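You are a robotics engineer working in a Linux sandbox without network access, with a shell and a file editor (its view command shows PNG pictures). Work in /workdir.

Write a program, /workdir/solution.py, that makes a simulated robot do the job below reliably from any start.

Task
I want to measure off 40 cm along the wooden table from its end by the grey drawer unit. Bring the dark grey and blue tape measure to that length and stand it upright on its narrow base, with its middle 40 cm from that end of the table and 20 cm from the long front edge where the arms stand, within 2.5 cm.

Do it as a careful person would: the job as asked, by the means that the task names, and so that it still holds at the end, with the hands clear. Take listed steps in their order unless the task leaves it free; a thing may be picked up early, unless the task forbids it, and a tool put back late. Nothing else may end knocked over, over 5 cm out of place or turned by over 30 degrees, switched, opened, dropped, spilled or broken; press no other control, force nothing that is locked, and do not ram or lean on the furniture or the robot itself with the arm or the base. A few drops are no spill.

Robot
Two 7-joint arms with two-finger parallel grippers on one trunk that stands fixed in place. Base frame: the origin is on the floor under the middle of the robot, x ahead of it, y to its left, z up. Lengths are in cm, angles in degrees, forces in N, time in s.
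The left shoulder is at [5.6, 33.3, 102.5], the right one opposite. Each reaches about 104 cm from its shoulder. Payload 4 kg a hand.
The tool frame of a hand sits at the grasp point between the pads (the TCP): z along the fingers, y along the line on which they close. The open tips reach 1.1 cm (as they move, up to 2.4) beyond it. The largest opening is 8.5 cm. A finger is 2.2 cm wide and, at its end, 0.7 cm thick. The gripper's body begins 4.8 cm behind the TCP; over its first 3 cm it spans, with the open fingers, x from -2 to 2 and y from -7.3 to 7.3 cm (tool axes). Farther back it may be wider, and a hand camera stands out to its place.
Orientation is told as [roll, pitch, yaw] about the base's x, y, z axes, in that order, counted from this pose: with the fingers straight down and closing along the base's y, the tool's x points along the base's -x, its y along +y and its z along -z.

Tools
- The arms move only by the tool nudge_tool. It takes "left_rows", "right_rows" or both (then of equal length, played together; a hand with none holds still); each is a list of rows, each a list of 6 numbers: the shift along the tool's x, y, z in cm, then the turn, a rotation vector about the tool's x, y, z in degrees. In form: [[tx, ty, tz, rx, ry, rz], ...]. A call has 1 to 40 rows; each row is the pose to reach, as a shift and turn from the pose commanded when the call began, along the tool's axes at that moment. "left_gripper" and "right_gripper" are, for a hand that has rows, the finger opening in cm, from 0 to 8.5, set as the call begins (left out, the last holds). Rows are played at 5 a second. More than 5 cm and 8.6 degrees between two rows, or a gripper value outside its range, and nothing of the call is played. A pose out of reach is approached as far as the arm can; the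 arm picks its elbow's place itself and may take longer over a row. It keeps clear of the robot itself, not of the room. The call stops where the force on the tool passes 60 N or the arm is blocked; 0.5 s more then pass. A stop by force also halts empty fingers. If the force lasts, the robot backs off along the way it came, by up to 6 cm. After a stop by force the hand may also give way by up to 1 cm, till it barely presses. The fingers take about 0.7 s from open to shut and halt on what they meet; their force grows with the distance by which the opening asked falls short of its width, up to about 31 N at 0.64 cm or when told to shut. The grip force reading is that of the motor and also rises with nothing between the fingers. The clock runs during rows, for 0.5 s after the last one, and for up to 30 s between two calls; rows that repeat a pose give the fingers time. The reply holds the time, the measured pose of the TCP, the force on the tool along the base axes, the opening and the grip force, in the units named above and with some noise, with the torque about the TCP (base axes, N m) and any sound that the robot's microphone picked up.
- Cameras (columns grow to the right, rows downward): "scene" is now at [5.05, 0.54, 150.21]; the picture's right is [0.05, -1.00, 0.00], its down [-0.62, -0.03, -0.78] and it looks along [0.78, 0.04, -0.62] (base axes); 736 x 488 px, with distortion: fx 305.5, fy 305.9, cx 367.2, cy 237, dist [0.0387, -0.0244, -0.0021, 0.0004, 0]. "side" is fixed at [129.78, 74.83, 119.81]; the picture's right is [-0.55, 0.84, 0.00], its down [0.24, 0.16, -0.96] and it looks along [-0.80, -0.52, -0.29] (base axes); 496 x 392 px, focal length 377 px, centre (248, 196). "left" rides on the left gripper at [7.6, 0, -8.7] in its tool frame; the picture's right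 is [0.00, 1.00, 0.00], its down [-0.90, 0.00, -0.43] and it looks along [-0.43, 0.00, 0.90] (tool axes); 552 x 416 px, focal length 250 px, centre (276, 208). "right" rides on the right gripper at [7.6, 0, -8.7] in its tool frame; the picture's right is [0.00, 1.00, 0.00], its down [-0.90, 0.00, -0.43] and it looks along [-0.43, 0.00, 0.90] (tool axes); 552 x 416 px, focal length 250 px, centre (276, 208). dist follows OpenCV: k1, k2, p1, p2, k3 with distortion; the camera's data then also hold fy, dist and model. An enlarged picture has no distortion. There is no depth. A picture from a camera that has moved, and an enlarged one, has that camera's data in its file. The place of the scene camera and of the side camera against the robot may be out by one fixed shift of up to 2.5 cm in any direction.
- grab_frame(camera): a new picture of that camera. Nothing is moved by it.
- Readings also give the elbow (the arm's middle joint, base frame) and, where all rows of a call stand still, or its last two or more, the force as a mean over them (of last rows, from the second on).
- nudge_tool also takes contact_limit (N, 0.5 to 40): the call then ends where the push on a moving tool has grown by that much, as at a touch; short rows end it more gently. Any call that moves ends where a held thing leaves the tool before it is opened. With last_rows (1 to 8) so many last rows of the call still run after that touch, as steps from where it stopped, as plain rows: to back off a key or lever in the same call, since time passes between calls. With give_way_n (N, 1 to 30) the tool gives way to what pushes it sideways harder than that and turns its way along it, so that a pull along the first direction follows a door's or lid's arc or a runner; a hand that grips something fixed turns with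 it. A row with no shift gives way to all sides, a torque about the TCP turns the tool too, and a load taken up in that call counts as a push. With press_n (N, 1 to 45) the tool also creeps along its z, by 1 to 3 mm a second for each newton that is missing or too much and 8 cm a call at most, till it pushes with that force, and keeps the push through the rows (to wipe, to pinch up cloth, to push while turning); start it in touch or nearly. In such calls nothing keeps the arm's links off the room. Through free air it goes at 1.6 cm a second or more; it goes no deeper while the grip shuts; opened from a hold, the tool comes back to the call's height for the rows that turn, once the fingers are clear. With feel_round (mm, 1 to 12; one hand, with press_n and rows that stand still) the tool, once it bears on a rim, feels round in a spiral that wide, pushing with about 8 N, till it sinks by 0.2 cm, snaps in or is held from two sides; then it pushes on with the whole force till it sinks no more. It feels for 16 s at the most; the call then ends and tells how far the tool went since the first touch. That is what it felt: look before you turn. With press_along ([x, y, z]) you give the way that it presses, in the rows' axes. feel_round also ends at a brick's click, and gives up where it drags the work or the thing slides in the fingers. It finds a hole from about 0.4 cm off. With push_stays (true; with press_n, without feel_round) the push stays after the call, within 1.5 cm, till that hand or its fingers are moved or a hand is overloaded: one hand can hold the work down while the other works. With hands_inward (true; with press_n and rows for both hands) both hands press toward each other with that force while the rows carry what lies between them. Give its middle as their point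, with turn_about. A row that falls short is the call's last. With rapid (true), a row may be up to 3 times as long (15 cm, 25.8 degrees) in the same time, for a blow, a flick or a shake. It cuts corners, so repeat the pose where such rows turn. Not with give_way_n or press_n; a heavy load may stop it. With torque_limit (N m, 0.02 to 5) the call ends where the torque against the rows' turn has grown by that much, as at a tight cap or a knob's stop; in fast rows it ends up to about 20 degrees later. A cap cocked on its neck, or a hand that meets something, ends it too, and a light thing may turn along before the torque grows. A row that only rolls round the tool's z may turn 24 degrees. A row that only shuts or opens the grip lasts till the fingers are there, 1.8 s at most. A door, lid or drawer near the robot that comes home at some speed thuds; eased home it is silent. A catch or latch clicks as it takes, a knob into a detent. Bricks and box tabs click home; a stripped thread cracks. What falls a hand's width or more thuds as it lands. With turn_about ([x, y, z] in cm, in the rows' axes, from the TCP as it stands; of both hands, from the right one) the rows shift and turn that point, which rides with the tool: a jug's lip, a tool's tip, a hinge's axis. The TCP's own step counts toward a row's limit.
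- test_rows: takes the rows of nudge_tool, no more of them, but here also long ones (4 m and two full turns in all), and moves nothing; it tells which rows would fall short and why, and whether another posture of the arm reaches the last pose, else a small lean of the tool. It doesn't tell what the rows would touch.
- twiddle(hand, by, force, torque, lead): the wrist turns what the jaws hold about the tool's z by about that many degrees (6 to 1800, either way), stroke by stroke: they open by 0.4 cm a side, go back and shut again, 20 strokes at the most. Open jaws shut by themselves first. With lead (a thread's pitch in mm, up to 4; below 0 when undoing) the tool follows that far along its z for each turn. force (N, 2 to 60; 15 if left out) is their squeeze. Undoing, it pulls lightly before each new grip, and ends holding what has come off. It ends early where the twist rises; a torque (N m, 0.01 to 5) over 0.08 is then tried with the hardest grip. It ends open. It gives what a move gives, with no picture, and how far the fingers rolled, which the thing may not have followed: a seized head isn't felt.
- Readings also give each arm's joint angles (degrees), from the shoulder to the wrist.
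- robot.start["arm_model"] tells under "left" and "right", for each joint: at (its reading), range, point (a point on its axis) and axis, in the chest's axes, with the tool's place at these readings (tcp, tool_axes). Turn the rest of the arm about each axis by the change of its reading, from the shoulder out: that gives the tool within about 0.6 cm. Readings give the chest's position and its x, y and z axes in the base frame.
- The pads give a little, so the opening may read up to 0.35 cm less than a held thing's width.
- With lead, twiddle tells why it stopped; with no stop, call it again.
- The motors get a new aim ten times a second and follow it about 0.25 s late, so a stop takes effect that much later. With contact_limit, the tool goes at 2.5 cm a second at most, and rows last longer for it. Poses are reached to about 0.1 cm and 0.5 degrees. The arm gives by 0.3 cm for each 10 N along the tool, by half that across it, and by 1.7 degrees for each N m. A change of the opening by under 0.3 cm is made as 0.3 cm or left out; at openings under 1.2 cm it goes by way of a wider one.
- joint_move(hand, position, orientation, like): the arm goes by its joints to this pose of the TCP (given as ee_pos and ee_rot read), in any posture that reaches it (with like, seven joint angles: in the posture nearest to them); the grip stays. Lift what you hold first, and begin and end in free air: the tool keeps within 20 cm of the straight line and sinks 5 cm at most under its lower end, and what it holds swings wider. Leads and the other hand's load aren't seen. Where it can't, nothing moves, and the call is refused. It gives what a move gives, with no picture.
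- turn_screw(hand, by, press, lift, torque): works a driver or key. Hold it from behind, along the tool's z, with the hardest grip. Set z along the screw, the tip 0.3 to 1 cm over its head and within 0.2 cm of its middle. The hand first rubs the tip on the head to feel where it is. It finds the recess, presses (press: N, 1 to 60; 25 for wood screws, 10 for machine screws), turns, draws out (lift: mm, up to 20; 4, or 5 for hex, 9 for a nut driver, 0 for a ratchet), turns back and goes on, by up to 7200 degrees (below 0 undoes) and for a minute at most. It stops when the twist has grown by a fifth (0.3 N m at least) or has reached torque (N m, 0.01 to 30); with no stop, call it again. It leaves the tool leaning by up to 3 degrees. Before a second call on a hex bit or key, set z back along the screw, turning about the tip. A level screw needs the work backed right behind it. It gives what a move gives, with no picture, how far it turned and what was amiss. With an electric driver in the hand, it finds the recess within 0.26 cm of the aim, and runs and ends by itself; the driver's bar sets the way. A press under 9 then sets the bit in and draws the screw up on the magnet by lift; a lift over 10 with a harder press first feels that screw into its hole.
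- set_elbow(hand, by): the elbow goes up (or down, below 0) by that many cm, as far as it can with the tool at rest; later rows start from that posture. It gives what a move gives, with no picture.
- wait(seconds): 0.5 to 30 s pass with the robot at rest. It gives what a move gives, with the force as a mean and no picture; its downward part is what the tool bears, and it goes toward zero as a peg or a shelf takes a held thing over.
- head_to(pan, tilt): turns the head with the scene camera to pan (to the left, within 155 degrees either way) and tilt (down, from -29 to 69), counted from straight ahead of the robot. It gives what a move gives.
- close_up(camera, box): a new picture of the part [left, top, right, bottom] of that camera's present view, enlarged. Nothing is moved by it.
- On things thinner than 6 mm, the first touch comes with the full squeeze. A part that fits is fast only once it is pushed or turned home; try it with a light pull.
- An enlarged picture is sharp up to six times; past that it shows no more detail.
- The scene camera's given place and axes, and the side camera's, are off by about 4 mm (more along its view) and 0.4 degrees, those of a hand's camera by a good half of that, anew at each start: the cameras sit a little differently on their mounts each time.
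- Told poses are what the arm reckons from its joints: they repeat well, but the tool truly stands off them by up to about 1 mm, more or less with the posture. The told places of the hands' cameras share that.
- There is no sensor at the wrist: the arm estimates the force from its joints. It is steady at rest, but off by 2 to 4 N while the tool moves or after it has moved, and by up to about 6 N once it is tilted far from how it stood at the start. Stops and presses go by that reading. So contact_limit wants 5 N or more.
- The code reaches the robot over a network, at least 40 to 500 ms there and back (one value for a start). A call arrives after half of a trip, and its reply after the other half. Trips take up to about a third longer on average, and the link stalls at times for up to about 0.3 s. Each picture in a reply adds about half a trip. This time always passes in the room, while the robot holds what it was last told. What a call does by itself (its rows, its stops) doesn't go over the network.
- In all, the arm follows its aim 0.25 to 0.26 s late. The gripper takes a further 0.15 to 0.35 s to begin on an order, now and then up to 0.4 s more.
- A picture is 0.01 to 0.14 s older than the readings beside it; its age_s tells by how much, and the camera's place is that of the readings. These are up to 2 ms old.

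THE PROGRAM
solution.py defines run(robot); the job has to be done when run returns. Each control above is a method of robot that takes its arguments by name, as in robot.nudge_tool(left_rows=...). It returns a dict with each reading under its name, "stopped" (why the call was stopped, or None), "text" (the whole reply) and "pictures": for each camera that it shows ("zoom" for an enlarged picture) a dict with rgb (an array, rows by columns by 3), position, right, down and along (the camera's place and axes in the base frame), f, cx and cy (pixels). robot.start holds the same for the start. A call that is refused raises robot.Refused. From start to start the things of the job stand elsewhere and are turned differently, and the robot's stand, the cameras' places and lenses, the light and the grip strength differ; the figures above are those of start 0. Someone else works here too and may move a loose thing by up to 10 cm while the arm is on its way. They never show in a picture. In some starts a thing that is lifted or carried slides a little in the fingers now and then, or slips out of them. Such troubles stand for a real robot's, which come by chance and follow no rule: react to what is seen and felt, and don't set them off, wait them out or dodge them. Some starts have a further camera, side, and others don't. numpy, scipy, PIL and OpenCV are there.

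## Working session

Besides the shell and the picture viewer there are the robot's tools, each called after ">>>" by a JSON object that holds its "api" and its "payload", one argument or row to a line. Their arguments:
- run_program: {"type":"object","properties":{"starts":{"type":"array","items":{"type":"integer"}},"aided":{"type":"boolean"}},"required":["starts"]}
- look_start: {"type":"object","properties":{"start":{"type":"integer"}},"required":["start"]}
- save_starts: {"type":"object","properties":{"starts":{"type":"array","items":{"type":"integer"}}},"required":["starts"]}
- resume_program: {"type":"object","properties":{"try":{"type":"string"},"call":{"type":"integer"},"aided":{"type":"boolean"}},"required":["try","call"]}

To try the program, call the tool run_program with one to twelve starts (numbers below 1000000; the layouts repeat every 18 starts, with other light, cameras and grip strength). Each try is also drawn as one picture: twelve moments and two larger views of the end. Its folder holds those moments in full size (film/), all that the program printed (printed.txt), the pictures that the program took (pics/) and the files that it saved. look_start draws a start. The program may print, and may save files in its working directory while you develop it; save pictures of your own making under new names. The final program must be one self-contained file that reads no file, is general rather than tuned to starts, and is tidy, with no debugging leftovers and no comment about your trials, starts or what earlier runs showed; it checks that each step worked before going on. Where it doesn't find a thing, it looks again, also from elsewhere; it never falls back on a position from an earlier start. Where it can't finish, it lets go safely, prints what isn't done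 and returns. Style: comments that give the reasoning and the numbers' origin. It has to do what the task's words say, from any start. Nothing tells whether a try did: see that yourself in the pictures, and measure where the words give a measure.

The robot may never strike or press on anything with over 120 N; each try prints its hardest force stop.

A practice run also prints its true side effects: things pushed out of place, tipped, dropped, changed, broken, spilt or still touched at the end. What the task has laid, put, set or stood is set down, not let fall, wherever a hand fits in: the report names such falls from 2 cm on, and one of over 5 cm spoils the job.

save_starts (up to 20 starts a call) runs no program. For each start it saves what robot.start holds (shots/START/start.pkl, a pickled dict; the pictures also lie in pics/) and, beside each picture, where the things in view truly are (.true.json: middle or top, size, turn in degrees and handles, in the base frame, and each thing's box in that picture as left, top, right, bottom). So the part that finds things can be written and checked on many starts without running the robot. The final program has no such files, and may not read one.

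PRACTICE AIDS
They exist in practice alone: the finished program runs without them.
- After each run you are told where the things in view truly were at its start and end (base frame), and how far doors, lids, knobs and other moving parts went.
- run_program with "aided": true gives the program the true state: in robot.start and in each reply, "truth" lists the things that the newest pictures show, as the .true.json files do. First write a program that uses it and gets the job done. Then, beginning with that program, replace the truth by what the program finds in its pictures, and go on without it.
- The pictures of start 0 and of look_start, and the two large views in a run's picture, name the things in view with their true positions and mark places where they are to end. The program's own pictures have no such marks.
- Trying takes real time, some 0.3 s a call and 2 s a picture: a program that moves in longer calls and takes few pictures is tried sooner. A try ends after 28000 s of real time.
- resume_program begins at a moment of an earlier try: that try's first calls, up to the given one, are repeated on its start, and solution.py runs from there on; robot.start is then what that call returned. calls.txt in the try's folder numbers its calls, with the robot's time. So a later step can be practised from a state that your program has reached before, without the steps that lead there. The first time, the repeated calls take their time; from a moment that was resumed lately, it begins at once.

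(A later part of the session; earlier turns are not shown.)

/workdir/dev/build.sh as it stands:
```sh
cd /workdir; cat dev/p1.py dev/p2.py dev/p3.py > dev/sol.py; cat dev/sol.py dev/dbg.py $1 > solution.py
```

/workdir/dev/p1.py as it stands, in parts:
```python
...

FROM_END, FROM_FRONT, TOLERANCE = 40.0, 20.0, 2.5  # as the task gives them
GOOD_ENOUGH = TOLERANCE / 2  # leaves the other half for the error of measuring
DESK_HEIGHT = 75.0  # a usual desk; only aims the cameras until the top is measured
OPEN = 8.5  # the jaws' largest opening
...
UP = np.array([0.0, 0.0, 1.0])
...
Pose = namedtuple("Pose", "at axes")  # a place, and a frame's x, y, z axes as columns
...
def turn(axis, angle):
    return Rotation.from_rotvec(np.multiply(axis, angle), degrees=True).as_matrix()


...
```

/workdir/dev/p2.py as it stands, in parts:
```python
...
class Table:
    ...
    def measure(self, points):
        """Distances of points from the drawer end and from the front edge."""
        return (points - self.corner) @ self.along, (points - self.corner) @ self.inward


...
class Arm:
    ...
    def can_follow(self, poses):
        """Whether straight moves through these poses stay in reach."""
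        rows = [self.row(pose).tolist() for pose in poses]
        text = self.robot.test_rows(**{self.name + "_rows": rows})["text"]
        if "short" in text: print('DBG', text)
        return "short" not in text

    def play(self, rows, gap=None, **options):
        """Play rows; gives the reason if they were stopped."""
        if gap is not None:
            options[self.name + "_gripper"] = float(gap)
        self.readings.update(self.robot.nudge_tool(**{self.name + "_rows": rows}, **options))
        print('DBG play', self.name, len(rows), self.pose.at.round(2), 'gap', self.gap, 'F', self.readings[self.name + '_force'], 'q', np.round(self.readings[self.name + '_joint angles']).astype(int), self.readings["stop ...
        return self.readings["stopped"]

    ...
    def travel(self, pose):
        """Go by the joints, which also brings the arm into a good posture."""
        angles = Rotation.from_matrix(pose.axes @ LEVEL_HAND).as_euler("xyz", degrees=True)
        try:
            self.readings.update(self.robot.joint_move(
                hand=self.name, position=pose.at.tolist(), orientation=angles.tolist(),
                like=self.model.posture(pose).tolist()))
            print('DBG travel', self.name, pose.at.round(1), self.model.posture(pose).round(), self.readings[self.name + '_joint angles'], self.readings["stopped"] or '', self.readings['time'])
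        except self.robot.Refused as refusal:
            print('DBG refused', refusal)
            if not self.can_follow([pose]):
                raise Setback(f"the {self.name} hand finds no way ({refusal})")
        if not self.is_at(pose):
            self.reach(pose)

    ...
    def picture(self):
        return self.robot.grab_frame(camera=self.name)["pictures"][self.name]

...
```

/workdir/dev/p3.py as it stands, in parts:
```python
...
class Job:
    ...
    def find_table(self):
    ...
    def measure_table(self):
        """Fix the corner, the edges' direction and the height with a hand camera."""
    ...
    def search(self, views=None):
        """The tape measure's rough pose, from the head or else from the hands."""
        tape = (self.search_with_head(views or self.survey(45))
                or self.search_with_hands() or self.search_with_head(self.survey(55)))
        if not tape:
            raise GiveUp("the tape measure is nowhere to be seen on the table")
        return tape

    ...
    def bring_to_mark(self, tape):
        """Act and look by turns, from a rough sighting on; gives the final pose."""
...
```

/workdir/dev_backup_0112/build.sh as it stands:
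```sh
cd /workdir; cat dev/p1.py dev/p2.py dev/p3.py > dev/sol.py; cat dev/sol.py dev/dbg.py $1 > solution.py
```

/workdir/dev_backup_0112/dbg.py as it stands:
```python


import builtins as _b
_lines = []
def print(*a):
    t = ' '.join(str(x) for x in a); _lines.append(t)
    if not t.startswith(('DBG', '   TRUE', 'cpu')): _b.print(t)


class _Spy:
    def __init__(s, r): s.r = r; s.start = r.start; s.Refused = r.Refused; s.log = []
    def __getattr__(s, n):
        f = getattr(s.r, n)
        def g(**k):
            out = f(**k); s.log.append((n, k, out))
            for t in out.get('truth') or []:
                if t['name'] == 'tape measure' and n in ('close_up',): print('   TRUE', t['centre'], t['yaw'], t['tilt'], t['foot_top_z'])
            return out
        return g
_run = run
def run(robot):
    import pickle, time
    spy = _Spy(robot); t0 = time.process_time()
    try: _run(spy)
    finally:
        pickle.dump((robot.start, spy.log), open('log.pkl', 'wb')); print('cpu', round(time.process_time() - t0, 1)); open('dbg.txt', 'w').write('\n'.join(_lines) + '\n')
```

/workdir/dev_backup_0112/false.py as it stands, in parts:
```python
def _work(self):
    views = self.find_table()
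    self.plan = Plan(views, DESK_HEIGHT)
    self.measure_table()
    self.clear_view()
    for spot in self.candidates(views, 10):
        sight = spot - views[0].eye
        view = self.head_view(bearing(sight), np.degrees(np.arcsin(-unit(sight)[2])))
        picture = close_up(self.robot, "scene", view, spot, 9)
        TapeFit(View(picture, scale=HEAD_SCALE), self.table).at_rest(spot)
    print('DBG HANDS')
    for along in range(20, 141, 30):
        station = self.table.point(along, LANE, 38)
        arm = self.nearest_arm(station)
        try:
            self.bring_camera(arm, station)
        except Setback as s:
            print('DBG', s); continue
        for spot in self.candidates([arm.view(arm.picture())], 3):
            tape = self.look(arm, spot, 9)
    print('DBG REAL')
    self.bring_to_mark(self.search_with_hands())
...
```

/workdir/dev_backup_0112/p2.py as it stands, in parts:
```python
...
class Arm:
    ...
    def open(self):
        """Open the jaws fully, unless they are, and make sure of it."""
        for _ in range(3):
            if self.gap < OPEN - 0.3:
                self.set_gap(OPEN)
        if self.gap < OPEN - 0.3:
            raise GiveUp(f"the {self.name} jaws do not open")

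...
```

>>> {"api": "run_program", "payload": {
  "starts": [112,113,114,115,116,117,4001,5002,6003,7004,8005,9006],
  "aided": false
}}

```text
start 112: the program ran to its end; ended at 93 s after 44 calls; force stops 0; side effects: none; picture: runs/012_start112/film.png
truly, at the start (base frame, cm): tape measure middle [73.4, 21.2, 79.3], turned -90.0 degrees; table front top [76.5, 33.0, 76.0], turned -90.0 degrees
truly, at the end (base frame, cm): tape measure middle [83.1, -12.0, 79.3], turned -104.0 degrees; table front top [76.5, 33.0, 76.0], turned -90.0 degrees
truly, parts that move: laptop power button slides from 0 (shut) to 2 (open) mm: -0 at the start, -0 to -0 on the way, -0 at the end; blower rotor turns from 0 (shut) to 360 (open) degrees: -0 at the start, -0 to -0 on the way, -0 at the end; fan tester switch turns from -9 (shut) to 9 (open) degrees: -9 at the start, -9 to -9 on the way, -9 at the end; laptop lid turns from 0 (shut) to 125 (open) degrees: 108.1 at the start, 108.1 to 108.1 on the way, 108.1 at the end
Done: the tape measure stands 40.1 cm from the drawer end and 19.9 cm from the front edge.

start 113: the program ran to its end; ended at 89 s after 44 calls; force stops 0; side effects: none; picture: runs/012_start113/film.png
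truly, at the start (base frame, cm): tape measure middle [75.7, 43.8, 79.3], turned -90.0 degrees; table front top [81.5, 33.0, 76.0], turned -90.0 degrees
truly, at the end (base frame, cm): tape measure middle [88.1, -11.9, 79.3], turned -105.0 degrees; table front top [81.5, 33.0, 76.0], turned -90.0 degrees
truly, parts that move: laptop power button slides from 0 (shut) to 2 (open) mm: -0 at the start, -0 to -0 on the way, -0 at the end; blower rotor turns from 0 (shut) to 360 (open) degrees: -0 at the start, -0 to -0 on the way, -0 at the end; fan tester switch turns from -9 (shut) to 9 (open) degrees: -9 at the start, -9 to -9 on the way, -9 at the end; laptop lid turns from 0 (shut) to 125 (open) degrees: 108.1 at the start, 108.1 to 108.1 on the way, 108.1 at the end
Done: the tape measure stands 40.0 cm from the drawer end and 20.1 cm from the front edge.

start 114: the program ran to its end; ended at 79 s after 38 calls; force stops 0; side effects: none; picture: runs/012_start114/film.png
truly, at the start (base frame, cm): tape measure middle [66.0, 1.8, 79.3], turned -90.0 degrees; table front top [76.5, 28.0, 76.0], turned -90.0 degrees
truly, at the end (base frame, cm): tape measure middle [83.7, -15.8, 79.3], turned -120.0 degrees; table front top [76.5, 28.0, 76.0], turned -90.0 degrees
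truly, parts that move: laptop power button slides from 0 (shut) to 2 (open) mm: -0 at the start, -0 to -0 on the way, -0 at the end; laptop lid turns from 0 (shut) to 125 (open) degrees: 108.1 at the start, 108.1 to 108.1 on the way, 108.1 at the end
Looking again: the tape measure has slid in the fingers.
Done: the tape measure stands 41.1 cm from the drawer end and 20.6 cm from the front edge.

start 115: the program ran to its end; ended at 104 s after 44 calls; force stops 0; side effects: none; picture: runs/012_start115/film.png
truly, at the start (base frame, cm): tape measure middle [64.4, 32.1, 79.3], turned -90.0 degrees; table front top [76.5, 23.0, 76.0], turned -90.0 degrees
truly, at the end (base frame, cm): tape measure middle [83.1, -22.1, 79.3], turned -121.0 degrees; table front top [76.5, 23.0, 76.0], turned -90.0 degrees
truly, parts that move: laptop power button slides from 0 (shut) to 2 (open) mm: -0 at the start, -0 to -0 on the way, -0 at the end; blower rotor turns from 0 (shut) to 360 (open) degrees: -0 at the start, -0 to -0 on the way, -0 at the end; laptop lid turns from 0 (shut) to 125 (open) degrees: 108.1 at the start, 108.1 to 108.1 on the way, 108.1 at the end
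Done: the tape measure stands 40.1 cm from the drawer end and 19.9 cm from the front edge.

start 116: the program ran to its end; ended at 84 s after 45 calls; force stops 0; side effects: none; picture: runs/012_start116/film.png
truly, at the start (base frame, cm): tape measure middle [77.8, 30.5, 79.3], turned -90.0 degrees; table front top [81.5, 28.0, 76.0], turned -90.0 degrees
truly, at the end (base frame, cm): tape measure middle [88.2, -17.3, 79.3], turned -120.0 degrees; table front top [81.5, 28.0, 76.0], turned -90.0 degrees
truly, parts that move: laptop power button slides from 0 (shut) to 2 (open) mm: -0 at the start, -0 to -0 on the way, -0 at the end; current dial turns from 0 (shut) to 240 (open) degrees: -0 at the start, -0 to -0 on the way, -0 at the end; fan tester switch turns from -9 (shut) to 9 (open) degrees: -9 at the start, -9 to -9 on the way, -9 at the end; blower rotor turns from 0 (shut) to 360 (open) degrees: -0 at the start, -0 to -0 on the way, -0 at the end; laptop lid turns from 0 (shut) to 125 (open) degrees: 108.1 at the start, 108.1 to 108.1 on the way, 108.1 at the end
Done: the tape measure stands 39.9 cm from the drawer end and 20.0 cm from the front edge.

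start 117: the program ran to its end; ended at 81 s after 44 calls; force stops 0; side effects: none; picture: runs/012_start117/film.png
truly, at the start (base frame, cm): tape measure middle [80.4, 41.5, 79.3], turned -90.0 degrees; table front top [76.5, 33.0, 76.0], turned -90.0 degrees
truly, at the end (base frame, cm): tape measure middle [83.1, -12.0, 79.3], turned -105.0 degrees; table front top [76.5, 33.0, 76.0], turned -90.0 degrees
truly, parts that move: laptop power button slides from 0 (shut) to 2 (open) mm: -0 at the start, -0 to -0 on the way, -0 at the end; blower rotor turns from 0 (shut) to 360 (open) degrees: -0 at the start, -0 to -0 on the way, -0 at the end; current dial turns from 0 (shut) to 240 (open) degrees: -0 at the start, -0 to -0 on the way, -0 at the end; laptop lid turns from 0 (shut) to 125 (open) degrees: 108.1 at the start, 108.1 to 108.1 on the way, 108.1 at the end
Done: the tape measure stands 40.2 cm from the drawer end and 20.0 cm from the front edge.

start 4001: the program ran to its end; ended at 95 s after 46 calls; force stops 0; side effects: none; picture: runs/012_start4001/film.png
truly, at the start (base frame, cm): tape measure middle [75.7, 43.8, 79.3], turned -90.0 degrees; table front top [81.5, 33.0, 76.0], turned -90.0 degrees
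truly, at the end (base frame, cm): tape measure middle [88.1, -12.3, 79.3], turned -103.0 degrees; table front top [81.5, 33.0, 76.0], turned -90.0 degrees
truly, parts that move: laptop power button slides from 0 (shut) to 2 (open) mm: -0 at the start, -0 to -0 on the way, -0 at the end; blower rotor turns from 0 (shut) to 360 (open) degrees: -0 at the start, -0 to -0 on the way, -0 at the end; laptop lid turns from 0 (shut) to 125 (open) degrees: 108.1 at the start, 108.1 to 108.1 on the way, 108.1 at the end
Done: the tape measure stands 40.0 cm from the drawer end and 20.1 cm from the front edge.

start 5002: the program ran to its end; ended at 94 s after 44 calls; force stops 0; side effects: none; picture: runs/012_start5002/film.png
truly, at the start (base frame, cm): tape measure middle [85.8, 11.2, 79.3], turned -90.0 degrees; table front top [81.5, 33.0, 76.0], turned -90.0 degrees
truly, at the end (base frame, cm): tape measure middle [88.1, -12.0, 79.3], turned -105.0 degrees; table front top [81.5, 33.0, 76.0], turned -90.0 degrees
truly, parts that move: laptop power button slides from 0 (shut) to 2 (open) mm: -0 at the start, -0 to -0 on the way, -0 at the end; blower rotor turns from 0 (shut) to 360 (open) degrees: -0 at the start, -0 to -0 on the way, -0 at the end; laptop lid turns from 0 (shut) to 125 (open) degrees: 108.1 at the start, 108.1 to 108.1 on the way, 108.1 at the end
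Done: the tape measure stands 40.0 cm from the drawer end and 20.0 cm from the front edge.

start 6003: the program ran to its end; ended at 85 s after 45 calls; force stops 0; side effects: none; picture: runs/012_start6003/film.png
truly, at the start (base frame, cm): tape measure middle [80.4, 41.5, 79.3], turned -90.0 degrees; table front top [76.5, 33.0, 76.0], turned -90.0 degrees
truly, at the end (base frame, cm): tape measure middle [83.1, -12.0, 79.3], turned -105.0 degrees; table front top [76.5, 33.0, 76.0], turned -90.0 degrees
truly, parts that move: laptop power button slides from 0 (shut) to 2 (open) mm: -0 at the start, -0 to -0 on the way, -0 at the end; blower rotor turns from 0 (shut) to 360 (open) degrees: -0 at the start, -0 to -0 on the way, -0 at the end; fan tester switch turns from -9 (shut) to 9 (open) degrees: -9 at the start, -9 to -9 on the way, -9 at the end; quiet fan rotor turns from 0 (shut) to 360 (open) degrees: 0 at the start, 0 to 0 on the way, 0 at the end; current dial turns from 0 (shut) to 240 (open) degrees: -0 at the start, -0 to -0 on the way, -0 at the end; laptop lid turns from 0 (shut) to 125 (open) degrees: 108.1 at the start, 108.1 to 108.1 on the way, 108.1 at the end
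Done: the tape measure stands 40.1 cm from the drawer end and 20.0 cm from the front edge.

start 7004: the program ran to its end; ended at 81 s after 42 calls; force stops 0; side effects: none; picture: runs/012_start7004/film.png
truly, at the start (base frame, cm): tape measure middle [68.3, 22.5, 79.3], turned -90.0 degrees; table front top [76.5, 23.0, 76.0], turned -90.0 degrees
truly, at the end (base frame, cm): tape measure middle [83.1, -21.7, 79.3], turned -121.0 degrees; table front top [76.5, 23.0, 76.0], turned -90.0 degrees
truly, parts that move: laptop power button slides from 0 (shut) to 2 (open) mm: -0 at the start, -0 to -0 on the way, -0 at the end; blower rotor turns from 0 (shut) to 360 (open) degrees: -0 at the start, -0 to -0 on the way, -0 at the end; laptop lid turns from 0 (shut) to 125 (open) degrees: 108.1 at the start, 108.1 to 108.1 on the way, 108.1 at the end
Done: the tape measure stands 40.1 cm from the drawer end and 19.9 cm from the front edge.

start 8005: the program ran to its end; ended at 85 s after 38 calls; force stops 0; side effects: none; picture: runs/012_start8005/film.png
truly, at the start (base frame, cm): tape measure middle [69.8, -3.1, 79.3], turned -90.0 degrees; table front top [76.5, 28.0, 76.0], turned -90.0 degrees
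truly, at the end (base frame, cm): tape measure middle [83.1, -17.2, 79.3], turned -121.0 degrees; table front top [76.5, 28.0, 76.0], turned -90.0 degrees
truly, parts that move: laptop power button slides from 0 (shut) to 2 (open) mm: -0 at the start, -0 to -0 on the way, -0 at the end; laptop lid turns from 0 (shut) to 125 (open) degrees: 108.1 at the start, 108.1 to 108.1 on the way, 108.1 at the end
Done: the tape measure stands 40.0 cm from the drawer end and 19.8 cm from the front edge.

start 9006: the program ran to its end; ended at 70 s after 38 calls; force stops 0; side effects: none; picture: runs/012_start9006/film.png
truly, at the start (base frame, cm): tape measure middle [66.0, 1.8, 79.3], turned -90.0 degrees; table front top [76.5, 28.0, 76.0], turned -90.0 degrees
truly, at the end (base frame, cm): tape measure middle [82.9, -17.2, 79.3], turned -120.0 degrees; table front top [76.5, 28.0, 76.0], turned -90.0 degrees
truly, parts that move: laptop power button slides from 0 (shut) to 2 (open) mm: -0 at the start, -0 to -0 on the way, -0 at the end; laptop lid turns from 0 (shut) to 125 (open) degrees: 108.1 at the start, 108.1 to 108.1 on the way, 108.1 at the end
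Done: the tape measure stands 40.2 cm from the drawer end and 19.8 cm from the front edge.
```

```bash
cd /workdir && cat dev/false.py; for d in runs/011_start108 runs/012_start116 runs/012_start4001 runs/012_start6003; do echo == $d; awk '{printf "%s ", $4}' $d/calls.txt | sed 's/nudge_tool/N/g; s/joint_move/J/g; s/close_up/Z/g; s/grab_frame/G/g; s/head_to/H/g; s/test_rows/T/g'; echo; done
python3 - <<'EOF'
import glob,cv2,numpy as np
rows=[]
for d in ['runs/012_start114','runs/011_start108','runs/012_start116','runs/012_start4001','runs/012_start6003']:
    fs=sorted(glob.glob(d+'/pics/*zoom.png'))
    ims=[cv2.resize(cv2.imread(f),(160,120),interpolation=cv2.INTER_AREA) for f in fs][:11]
    ims+= [np.zeros((120,160,3),np.uint8)]*(11-len(ims))
    rows.append(np.hstack(ims))
cv2.imwrite('/tmp/zooms.png',np.vstack(rows))
EOF
```

```text
def _work(self):
    views = self.find_table()
    self.plan = Plan(views, DESK_HEIGHT)
    self.measure_table()
    self.clear_view()
    for spot in self.candidates(views, 10):
        sight = spot - views[0].eye
        view = self.head_view(bearing(sight), np.degrees(np.arcsin(-unit(sight)[2])))
        picture = close_up(self.robot, "scene", view, spot, 9)
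        TapeFit(View(picture, scale=HEAD_SCALE), self.table).at_rest(spot)
    print('DBG HANDS')
    for along in range(20, 141, 30):
        station = self.table.point(along, LANE, 38)
        arm = self.nearest_arm(station)
        try:
            self.bring_camera(arm, station)
        except Setback as s:
            print('DBG', s); continue
        for spot in self.candidates([arm.view(arm.picture())], 3):
            tape = self.look(arm, spot, 9)
    print('DBG REAL')
    self.bring_to_mark(self.search_with_hands())
Job.work = _work
== runs/011_start108
J J H G H G J G J G J G J H G Z J Z J J G J Z T N Z N N Z N N N Z N Z N Z N N N N N N Z J H G Z 
== runs/012_start116
J J H G H G J G J G J G J H G Z J G J Z T N Z N N Z N N N Z N Z N Z N N N N N N Z J H G Z 
== runs/012_start4001
J J H G H G J G J G J G J H G Z J G J Z J Z T N Z N N Z N N N Z N Z N Z N N N N N Z J H G Z 
== runs/012_start6003
J J H G H G J G J G J G J H G Z J G J Z T N Z N N Z N N N Z N Z N Z N N N N N N Z J H G Z 
```

View /tmp/zooms.png

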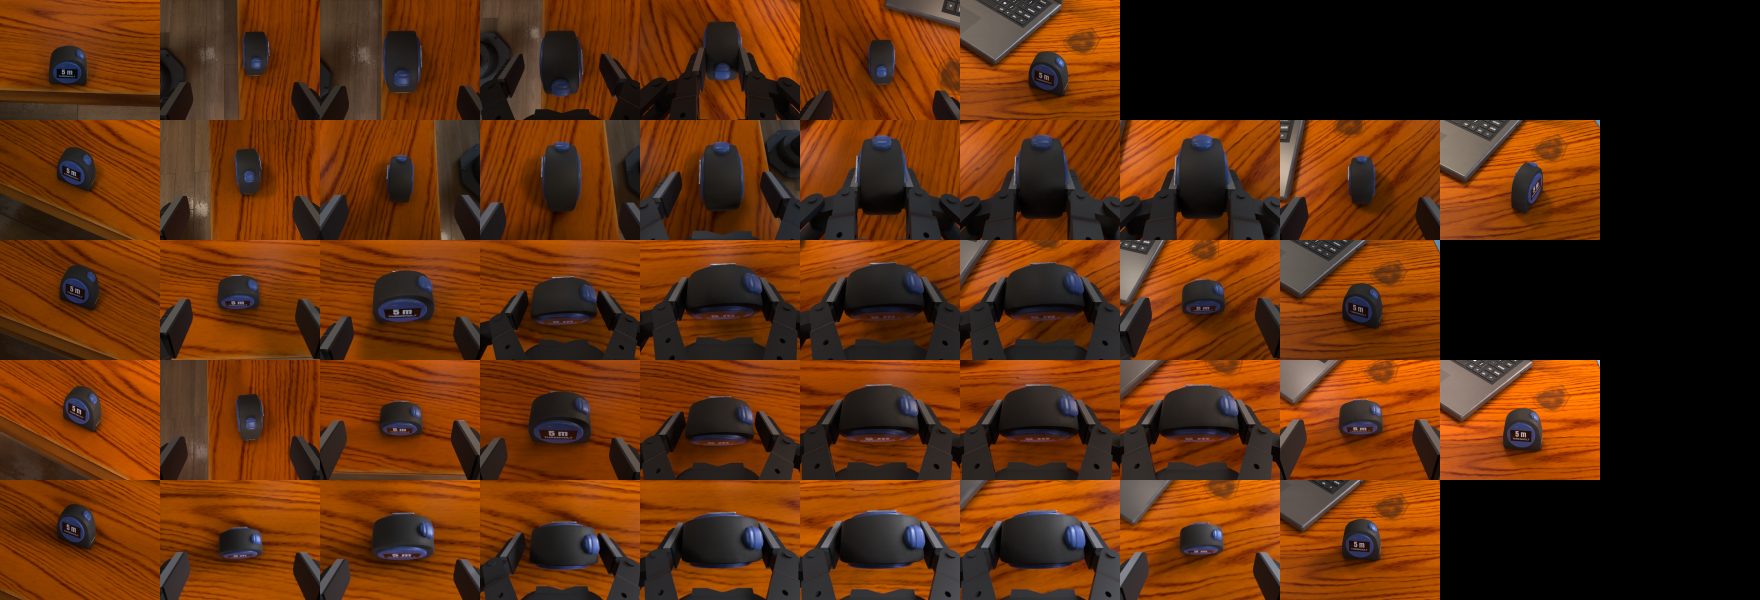

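```bash
cd /workdir && python3 - <<'EOF'
s=open('dev/p1.py').read()
old='''FROM_END, FROM_FRONT, TOLERANCE = 40.0, 20.0, 2.5  # as the task gives them
GOOD_ENOUGH = TOLERANCE / 2  # leaves the other half for the error of measuring
'''
new='''FROM_END, FROM_FRONT, TOLERANCE = 40.0, 20.0, 2.5  # as the task gives them
GOOD_ENOUGH = TOLERANCE - 1.5  # the rest is for the error of measuring edges and case
'''
assert old in s
open('dev/p1.py','w').write(s.replace(old,new))
EOF
cat > dev/stale.py <<'EOF'

def _work(self):
    rng = np.random.default_rng(int(abs(self.robot.start['pictures']['scene']['position'][0]) * 1e4))
    views = self.find_table()
    self.measure_table()
    tape = self.search(views)
    while True:
        a = rng.uniform(0, 360); d = turn(UP, a)[:, 0] * rng.uniform(4, 10)
        if 4 < self.table.measure(tape.at + d)[1] < 24: break
    stage = rng.choice(['hover', 'standoff', 'close'])
    print('STALE until', stage, d.round(1))
    state = {'on': stage != 'hover'}
    look0, pick0 = Job.look, Job.pick
    def look(s, arm, spot, radius):
        if radius == 7 and stage == 'standoff': state['on'] = False
        if not state['on']: return look0(s, arm, spot, radius)
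        if radius == 7: state['on'] = False
        return Pose(tape.at + d, tape.axes)
    Job.look = look
    self.bring_to_mark(Pose(tape.at + d, tape.axes))
    print('FINISHED')
Job.work = _work
EOF
sh dev/build.sh dev/stale.py
```

```text
(no output)
```

>>> {"api": "run_program", "payload": {
  "starts": [36,37,38,39,40,41,42,43,44,45,46,47],
  "aided": true
}}

```text
start 36: the program ran to its end; ended at 137 s after 64 calls; force stops 0; side effects: none; picture: runs/013_start36/film.png
truly, at the start (base frame, cm): tape measure middle [65.2, 32.0, 79.3], turned -90.0 degrees; table front top [71.5, 23.0, 76.0], turned -90.0 degrees
truly, at the end (base frame, cm): tape measure middle [78.1, -21.8, 79.3], turned -42.0 degrees; table front top [71.5, 23.0, 76.0], turned -90.0 degrees
truly, parts that move: laptop power button slides from 0 (shut) to 2 (open) mm: -0 at the start, -0 to -0 on the way, -0 at the end; current dial turns from 0 (shut) to 240 (open) degrees: -0 at the start, -0 to -0 on the way, -0 at the end; quiet fan rotor turns from 0 (shut) to 360 (open) degrees: 0 at the start, 0 to 0 on the way, 0 at the end; fan tester switch turns from -9 (shut) to 9 (open) degrees: -9 at the start, -9 to -9 on the way, -9 at the end; blower rotor turns from 0 (shut) to 360 (open) degrees: -0 at the start, -0 to -0 on the way, -0 at the end; laptop lid turns from 0 (shut) to 125 (open) degrees: 108.1 at the start, 108.1 to 108.1 on the way, 108.1 at the end
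STALE until close [ 4.7 -2.7  0. ]
Looking again: the left hand did not get through (stopped in row 6 (left hand): the force on the tool changed by as much as was asked; the commanded pose now lies on the row's line, as far along as the tool got).
Looking again: the tape measure has slid in the fingers.
FINISHED

start 37: the program ran to its end; ended at 94 s after 52 calls; force stops 0; side effects: none; picture: runs/013_start37/film.png
truly, at the start (base frame, cm): tape measure middle [62.1, 12.9, 79.3], turned -90.0 degrees; table front top [71.5, 28.0, 76.0], turned -90.0 degrees
truly, at the end (base frame, cm): tape measure middle [78.4, -16.8, 79.3], turned -105.0 degrees; table front top [71.5, 28.0, 76.0], turned -90.0 degrees
truly, parts that move: laptop power button slides from 0 (shut) to 2 (open) mm: -0 at the start, -0 to -0 on the way, -0 at the end; laptop lid turns from 0 (shut) to 125 (open) degrees: 108.1 at the start, 108.1 to 108.1 on the way, 108.1 at the end
STALE until hover [3.3 8.9 0. ]
FINISHED

start 38: the program ran to its end; ended at 94 s after 45 calls; force stops 0; side effects: none; picture: runs/013_start38/film.png
truly, at the start (base frame, cm): tape measure middle [68.3, 22.5, 79.3], turned -90.0 degrees; table front top [76.5, 23.0, 76.0], turned -90.0 degrees
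truly, at the end (base frame, cm): tape measure middle [83.1, -22.3, 79.3], turned -119.0 degrees; table front top [76.5, 23.0, 76.0], turned -90.0 degrees
truly, parts that move: laptop power button slides from 0 (shut) to 2 (open) mm: -0 at the start, -0 to -0 on the way, -0 at the end; blower rotor turns from 0 (shut) to 360 (open) degrees: -0 at the start, -0 to -0 on the way, -0 at the end; laptop lid turns from 0 (shut) to 125 (open) degrees: 108.1 at the start, 108.1 to 108.1 on the way, 108.1 at the end
STALE until hover [ 6.1 -1.6  0. ]
FINISHED

start 39: the program ran to its end; ended at 110 s after 52 calls; force stops 0; side effects: none; picture: runs/013_start39/film.png
truly, at the start (base frame, cm): tape measure middle [74.1, 45.8, 79.3], turned -90.0 degrees; table front top [81.5, 33.0, 76.0], turned -90.0 degrees
truly, at the end (base frame, cm): tape measure middle [88.1, -11.8, 79.3], turned 155.0 degrees; table front top [81.5, 33.0, 76.0], turned -90.0 degrees
truly, parts that move: laptop power button slides from 0 (shut) to 2 (open) mm: -0 at the start, -0 to -0 on the way, -0 at the end; blower rotor turns from 0 (shut) to 360 (open) degrees: -0 at the start, -0 to -0 on the way, -0 at the end; laptop lid turns from 0 (shut) to 125 (open) degrees: 108.1 at the start, 108.1 to 108.1 on the way, 108.1 at the end
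STALE until close [ 6.1 -1.8  0. ]
Looking again: the left hand did not get through (stopped in row 4 (left hand): the force on the tool changed by as much as was asked; the commanded pose now lies on the row's line, as far along as the tool got).
FINISHED

start 40: the program ran to its end; ended at 102 s after 55 calls; force stops 0; side effects: none; picture: runs/013_start40/film.png
truly, at the start (base frame, cm): tape measure middle [73.4, 21.2, 79.3], turned -90.0 degrees; table front top [76.5, 33.0, 76.0], turned -90.0 degrees
truly, at the end (base frame, cm): tape measure middle [83.2, -12.0, 79.3], turned -104.0 degrees; table front top [76.5, 33.0, 76.0], turned -90.0 degrees
truly, parts that move: laptop power button slides from 0 (shut) to 2 (open) mm: -0 at the start, -0 to -0 on the way, -0 at the end; blower rotor turns from 0 (shut) to 360 (open) degrees: -0 at the start, -0 to -0 on the way, -0 at the end; fan tester switch turns from -9 (shut) to 9 (open) degrees: -9 at the start, -9 to -9 on the way, -9 at the end; laptop lid turns from 0 (shut) to 125 (open) degrees: 108.1 at the start, 108.1 to 108.1 on the way, 108.1 at the end
STALE until close [-4.8 -4.7  0. ]
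Looking again: the tape measure is not between the fingers.
FINISHED

start 41: the program ran to its end; ended at 94 s after 52 calls; force stops 0; side effects: none; picture: runs/013_start41/film.png
truly, at the start (base frame, cm): tape measure middle [75.7, 43.8, 79.3], turned -90.0 degrees; table front top [81.5, 33.0, 76.0], turned -90.0 degrees
truly, at the end (base frame, cm): tape measure middle [88.1, -12.1, 79.3], turned -105.0 degrees; table front top [81.5, 33.0, 76.0], turned -90.0 degrees
truly, parts that move: laptop power button slides from 0 (shut) to 2 (open) mm: -0 at the start, -0 to -0 on the way, -0 at the end; blower rotor turns from 0 (shut) to 360 (open) degrees: -0 at the start, -0 to -0 on the way, -0 at the end; fan tester switch turns from -9 (shut) to 9 (open) degrees: -9 at the start, -9 to -9 on the way, -9 at the end; laptop lid turns from 0 (shut) to 125 (open) degrees: 108.1 at the start, 108.1 to 108.1 on the way, 108.1 at the end
STALE until standoff [-1.5  5.3  0. ]
Looking again: the tape measure is no longer where it was seen.
FINISHED

start 42: the program ran to its end; ended at 108 s after 55 calls; force stops 0; side effects: none; picture: runs/013_start42/film.png
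truly, at the start (base frame, cm): tape measure middle [66.0, 1.8, 79.3], turned -90.0 degrees; table front top [76.5, 28.0, 76.0], turned -90.0 degrees
truly, at the end (base frame, cm): tape measure middle [83.2, -17.0, 79.3], turned -121.0 degrees; table front top [76.5, 28.0, 76.0], turned -90.0 degrees
truly, parts that move: laptop power button slides from 0 (shut) to 2 (open) mm: -0 at the start, -0 to -0 on the way, -0 at the end; laptop lid turns from 0 (shut) to 125 (open) degrees: 108.1 at the start, 108.1 to 108.1 on the way, 108.1 at the end
STALE until close [7.4 5.5 0. ]
Looking again: the tape measure is not between the fingers.
FINISHED

start 43: the program ran to its end; ended at 110 s after 59 calls; force stops 0; side effects: none; picture: runs/013_start43/film.png
truly, at the start (base frame, cm): tape measure middle [64.4, 32.1, 79.3], turned -90.0 degrees; table front top [76.5, 23.0, 76.0], turned -90.0 degrees
truly, at the end (base frame, cm): tape measure middle [83.2, -21.9, 79.3], turned -121.0 degrees; table front top [76.5, 23.0, 76.0], turned -90.0 degrees
truly, parts that move: laptop power button slides from 0 (shut) to 2 (open) mm: -0 at the start, -0 to -0 on the way, -0 at the end; blower rotor turns from 0 (shut) to 360 (open) degrees: -0 at the start, -0 to -0 on the way, -0 at the end; laptop lid turns from 0 (shut) to 125 (open) degrees: 108.1 at the start, 108.1 to 108.1 on the way, 108.1 at the end
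STALE until standoff [5.8 6.9 0. ]
Looking again: the tape measure is no longer where it was seen.
FINISHED

start 44: the program ran to its end; ended at 90 s after 47 calls; force stops 0; side effects: none; picture: runs/013_start44/film.png
truly, at the start (base frame, cm): tape measure middle [77.8, 30.5, 79.3], turned -90.0 degrees; table front top [81.5, 28.0, 76.0], turned -90.0 degrees
truly, at the end (base frame, cm): tape measure middle [88.1, -16.9, 79.3], turned -120.0 degrees; table front top [81.5, 28.0, 76.0], turned -90.0 degrees
truly, parts that move: laptop power button slides from 0 (shut) to 2 (open) mm: -0 at the start, -0 to -0 on the way, -0 at the end; current dial turns from 0 (shut) to 240 (open) degrees: -0 at the start, -0 to -0 on the way, -0 at the end; fan tester switch turns from -9 (shut) to 9 (open) degrees: -9 at the start, -9 to -9 on the way, -9 at the end; blower rotor turns from 0 (shut) to 360 (open) degrees: -0 at the start, -0 to -0 on the way, -0 at the end; laptop lid turns from 0 (shut) to 125 (open) degrees: 108.1 at the start, 108.1 to 108.1 on the way, 108.1 at the end
STALE until hover [ 0.9 -5.4  0. ]
FINISHED

start 45: the program ran to its end; ended at 237 s after 133 calls; force stops 0; side effects: none; picture: runs/013_start45/film.png
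truly, at the start (base frame, cm): tape measure middle [80.4, 41.5, 79.3], turned -90.0 degrees; table front top [76.5, 33.0, 76.0], turned -90.0 degrees
truly, at the end (base frame, cm): tape measure middle [83.1, -11.9, 79.3], turned -146.0 degrees; table front top [76.5, 33.0, 76.0], turned -90.0 degrees
truly, parts that move: laptop power button slides from 0 (shut) to 2 (open) mm: -0 at the start, -0 to -0 on the way, -0 at the end; blower rotor turns from 0 (shut) to 360 (open) degrees: -0 at the start, -0 to -0 on the way, -0 at the end; current dial turns from 0 (shut) to 240 (open) degrees: -0 at the start, -0 to -0 on the way, -0 at the end; laptop lid turns from 0 (shut) to 125 (open) degrees: 108.1 at the start, 108.1 to 108.1 on the way, 108.1 at the end
STALE until standoff [-3.6  7.5  0. ]
Looking again: the tape measure is no longer where it was seen.
Looking again: the tape measure has slid in the fingers.
Looking again: the tape measure has slid in the fingers.
Looking again: the left hand did not get through (stopped in row 4 (left hand): the held thing left the tool; the commanded pose is now the measured one).
Looking again: the tape measure has slid in the fingers.
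Looking again: the tape measure has slid in the fingers.
FINISHED

start 46: the program ran to its end; ended at 98 s after 53 calls; force stops 0; side effects: none; picture: runs/013_start46/film.png
truly, at the start (base frame, cm): tape measure middle [71.4, 33.1, 79.3], turned -90.0 degrees; table front top [76.5, 33.0, 76.0], turned -90.0 degrees
truly, at the end (base frame, cm): tape measure middle [83.3, -12.2, 79.3], turned -105.0 degrees; table front top [76.5, 33.0, 76.0], turned -90.0 degrees
truly, parts that move: laptop power button slides from 0 (shut) to 2 (open) mm: -0 at the start, -0 to -0 on the way, -0 at the end; current dial turns from 0 (shut) to 240 (open) degrees: -0 at the start, -0 to -0 on the way, -0 at the end; fan tester switch turns from -9 (shut) to 9 (open) degrees: -9 at the start, -9 to -9 on the way, -9 at the end; blower rotor turns from 0 (shut) to 360 (open) degrees: -0 at the start, -0 to -0 on the way, -0 at the end; laptop lid turns from 0 (shut) to 125 (open) degrees: 108.1 at the start, 108.1 to 108.1 on the way, 108.1 at the end
STALE until close [7.1 2.5 0. ]
Looking again: the left hand did not get through (stopped in row 12 (left hand): the force on the tool changed by as much as was asked; the commanded pose now lies on the row's line, as far along as the tool got).
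FINISHED

start 47: the program ran to its end; ended at 109 s after 65 calls; force stops 0; side effects: none; picture: runs/013_start47/film.png
truly, at the start (base frame, cm): tape measure middle [70.3, 7.6, 79.3], turned -90.0 degrees; table front top [76.5, 23.0, 76.0], turned -90.0 degrees
truly, at the end (base frame, cm): tape measure middle [83.4, -22.1, 79.3], turned -132.0 degrees; table front top [76.5, 23.0, 76.0], turned -90.0 degrees
truly, parts that move: laptop power button slides from 0 (shut) to 2 (open) mm: -0 at the start, -0 to -0 on the way, -0 at the end; laptop lid turns from 0 (shut) to 125 (open) degrees: 108.1 at the start, 108.1 to 108.1 on the way, 108.1 at the end
STALE until close [ 2.2 -6.   0. ]
Looking again: the tape measure is not between the fingers.
Looking again: the tape measure has slid in the fingers.
FINISHED
```

```bash
cd /workdir && grep -E "choose|in hand|Looking|TRUE|last|fit " runs/013_start45/dbg.txt | sed 's/DBG //' | cut -c1-150
```

```text
   TRUE [80.4, 41.5, 79.3] -90.0 1 [76.0, 82.7]
fit [79.93 41.24 79.28] up [0. 0. 1.] yaw -94.0 q 0.7 (1.19, 0.283)
choose left axis 0 tilt 45 from -4 to [ 83.2 -11.8  75.9] -19 True 2.3 627
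choose left axis 0 tilt 45 from -4 to [ 83.2 -11.8  75.9] -19 True 1.3 627
   TRUE [80.4, 41.5, 79.3] -90.0 1 [76.0, 82.7]
fit [80.3  41.63 79.53] up [1. 0. 0.] yaw 89.1 q 0.79 (1.14, 0.234)
   TRUE [80.4, 41.5, 79.3] -90.0 1 [76.0, 82.7]
fit [80.4  41.74 79.28] up [0. 0. 1.] yaw -89.0 q 0.81 (1.17, 0.235)
Looking again: the tape measure is no longer where it was seen.
   TRUE [80.4, 41.5, 79.3] -90.0 1 [76.0, 82.7]
fit [80.39 41.71 79.28] up [0. 0. 1.] yaw -88.7 q 0.77 (1.17, 0.276)
   TRUE [80.4, 41.5, 79.3] -90.0 1 [76.0, 82.7]
fit [80.39 41.7  79.28] up [0. 0. 1.] yaw -89.2 q 0.81 (1.17, 0.258)
choose left axis 0 tilt 45 from 1 to [ 83.2 -11.8  75.9] -14 True 2.1 428
   TRUE [80.4, 41.5, 79.3] -90.0 1 [76.0, 82.7]
fit [80.41 41.6  79.28] up [0. 0. 1.] yaw -89.7 q 0.78 (1.21, 0.228)
choose left axis 0 tilt 45 from 0 to [ 83.2 -11.8  75.9] -15 True 1.1 426
   TRUE [80.4, 41.5, 79.3] -90.0 1 [76.0, 82.7]
fit [80.43 41.57 79.28] up [0. 0. 1.] yaw -89.8 q 0.83 (1.2, 0.238)
   TRUE [80.4, 41.5, 79.3] -90.0 1 [76.0, 82.7]
last [-0.   -0.02  0.  ] 0.0 q 0.79
   TRUE [77.3, 25.5, 79.3] -94.0 0 [76.0, 82.7]
in hand [ 0.01 -0.   -3.14] [77.28 25.54 78.83] q 0.88 swung 0.4 q 0.88
Looking again: the tape measure has slid in the fingers.
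   TRUE [77.3, 25.4, 79.3] -94.0 1 [76.0, 82.7]
fit [77.31 25.53 79.28] up [0. 0. 1.] yaw -93.9 q 0.79 (1.2, 0.229)
choose left axis 0 tilt 45 from -4 to [ 83.2 -11.8  75.9] -19 True 0.9 337
   TRUE [77.3, 25.4, 79.3] -94.0 1 [76.0, 82.7]
fit [77.37 25.5  79.28] up [0. 0. 1.] yaw -94.3 q 0.81 (1.2, 0.237)
   TRUE [77.3, 25.4, 79.3] -94.0 1 [76.0, 82.7]
last [0.01 0.02 0.  ] 0.5 q 0.79
   TRUE [76.8, 14.2, 79.3] -104.0 1 [76.0, 82.7]
in hand [-0.31  0.04 -2.86] [76.82 14.16 79.02] q 0.78 swung -2.0 q 0.79
Looking again: the tape measure has slid in the fingers.
   TRUE [76.8, 14.3, 79.3] -103.0 1 [76.0, 82.7]
fit [76.81 14.42 79.28] up [0. 0. 1.] yaw -104.3 q 0.78 (1.2, 0.228)
choose left axis 0 tilt 45 from -14 to [ 83.2 -11.8  75.9] -14 True 0.7 639
   TRUE [76.8, 14.3, 79.3] -103.0 1 [76.0, 82.7]
fit [76.81 14.4  79.28] up [0. 0. 1.] yaw -104.6 q 0.79 (1.2, 0.233)
   TRUE [76.8, 14.3, 79.3] -103.0 1 [76.0, 82.7]
last [ 0.04 -0.01  0.  ] 0.9 q 0.8
Looking again: the left hand did not get through (stopped in row 4 (left hand): the held thing left the tool; the commanded pose is now the measured o
   TRUE [73.8, 7.2, 79.3] -161.0 1 [76.0, 82.7]
fit [73.86  7.22 79.28] up [0. 0. 1.] yaw -161.4 q 0.77 (1.25, 0.212)
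choose right axis 1 tilt 25 from 19 to [ 83.2 -11.8  75.9] 19 True 0.2 1114
   TRUE [73.8, 7.2, 79.3] -161.0 1 [76.0, 82.7]
fit [73.83  7.24 79.28] up [0. 0. 1.] yaw -161.0 q 0.78 (1.24, 0.204)
choose right axis 1 tilt 25 from 19 to [ 83.2 -11.8  75.9] 19 True -0.8 1109
   TRUE [73.8, 7.2, 79.3] -161.0 1 [76.0, 82.7]
fit [73.91  7.25 79.28] up [0. 0. 1.] yaw -161.3 q 0.82 (1.23, 0.195)
   TRUE [73.8, 7.2, 79.3] -161.0 1 [76.0, 82.7]
last [ 0.03 -0.01  0.  ] 0.5 q 0.82
   TRUE [82.6, -12.1, 79.4] -161.0 0 [76.0, 82.7]
in hand [-0.54 -0.19 -2.55] [ 82.65 -12.    79.24] q 0.92 swung 1.2 q 0.92
Looking again: the tape measure has slid in the fingers.
   TRUE [82.5, -12.1, 79.3] -161.0 1 [76.0, 82.7]
fit [ 82.65 -11.98  79.28] up [0. 0. 1.] yaw -160.7 q 0.78 (1.23, 0.191)
choose right axis 1 tilt 25 from 19 to [ 83.2 -11.8  75.9] 19 True -1.0 543
   TRUE [82.5, -12.1, 79.3] -161.0 1 [76.0, 82.7]
fit [ 82.64 -11.98  79.28] up [0. 0. 1.] yaw -161.0 q 0.82 (1.23, 0.191)
   TRUE [82.5, -12.1, 79.3] -161.0 1 [76.0, 82.7]
last [0.04 0.01 0.  ] 0.1 q 0.83
   TRUE [83.0, -12.0, 79.3] -161.0 1 [76.0, 82.7]
in hand [-0.11 -0.04 -2.85] [ 83.   -11.91  79.04] q 0.93 swung 1.5 q 0.93
Looking again: the tape measure has slid in the fingers.
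   TRUE [83.1, -12.0, 79.3] -161.0 1 [76.0, 82.7]
fit [ 83.11 -11.88  79.28] up [0. 0. 1.] yaw -160.8 q 0.79 (1.24, 0.196)
choose right axis 1 tilt 35 from 19 to [ 83.2 -11.8  75.9] 34 True 0.3 455
   TRUE [83.1, -12.0, 79.3] -161.0 1 [76.0, 82.7]
fit [ 83.18 -11.9   79.28] up [0. 0. 1.] yaw -160.5 q 0.79 (1.25, 0.199)
choose right axis 1 tilt 35 from 20 to [ 83.2 -11.8  75.9] 35 True -0.7 452
   TRUE [83.1, -12.0, 79.3] -161.0 1 [76.0, 82.7]
fit [ 83.2  -11.87  79.28] up [0. 0. 1.] yaw -160.4 q 0.83 (1.24, 0.207)
   TRUE [83.1, -12.0, 79.3] -161.0 1 [76.0, 82.7]
last [-0.01  0.01  0.  ] 0.8 q 0.82
   TRUE [83.1, -12.0, 81.5] -145.0 3 [78.0, 85.0]
in hand [-0.13 -0.1  -0.43] [ 83.11 -11.98  81.41] q 0.92 swung -1.0 q 0.92
   TRUE [83.1, -11.9, 79.3] -146.0 1 [76.0, 82.7]
fit [ 83.14 -11.79  79.28] up [0. 0. 1.] yaw -147.2 q 0.8 (1.25, 0.204)
   TRUE [83.1, -11.9, 79.3] -146.0 1 [76.0, 82.7]
fit [ 82.56 -11.27  79.28] up [0. 0. 1.] yaw -149.8 q 0.7 (1.19, 0.213)
```

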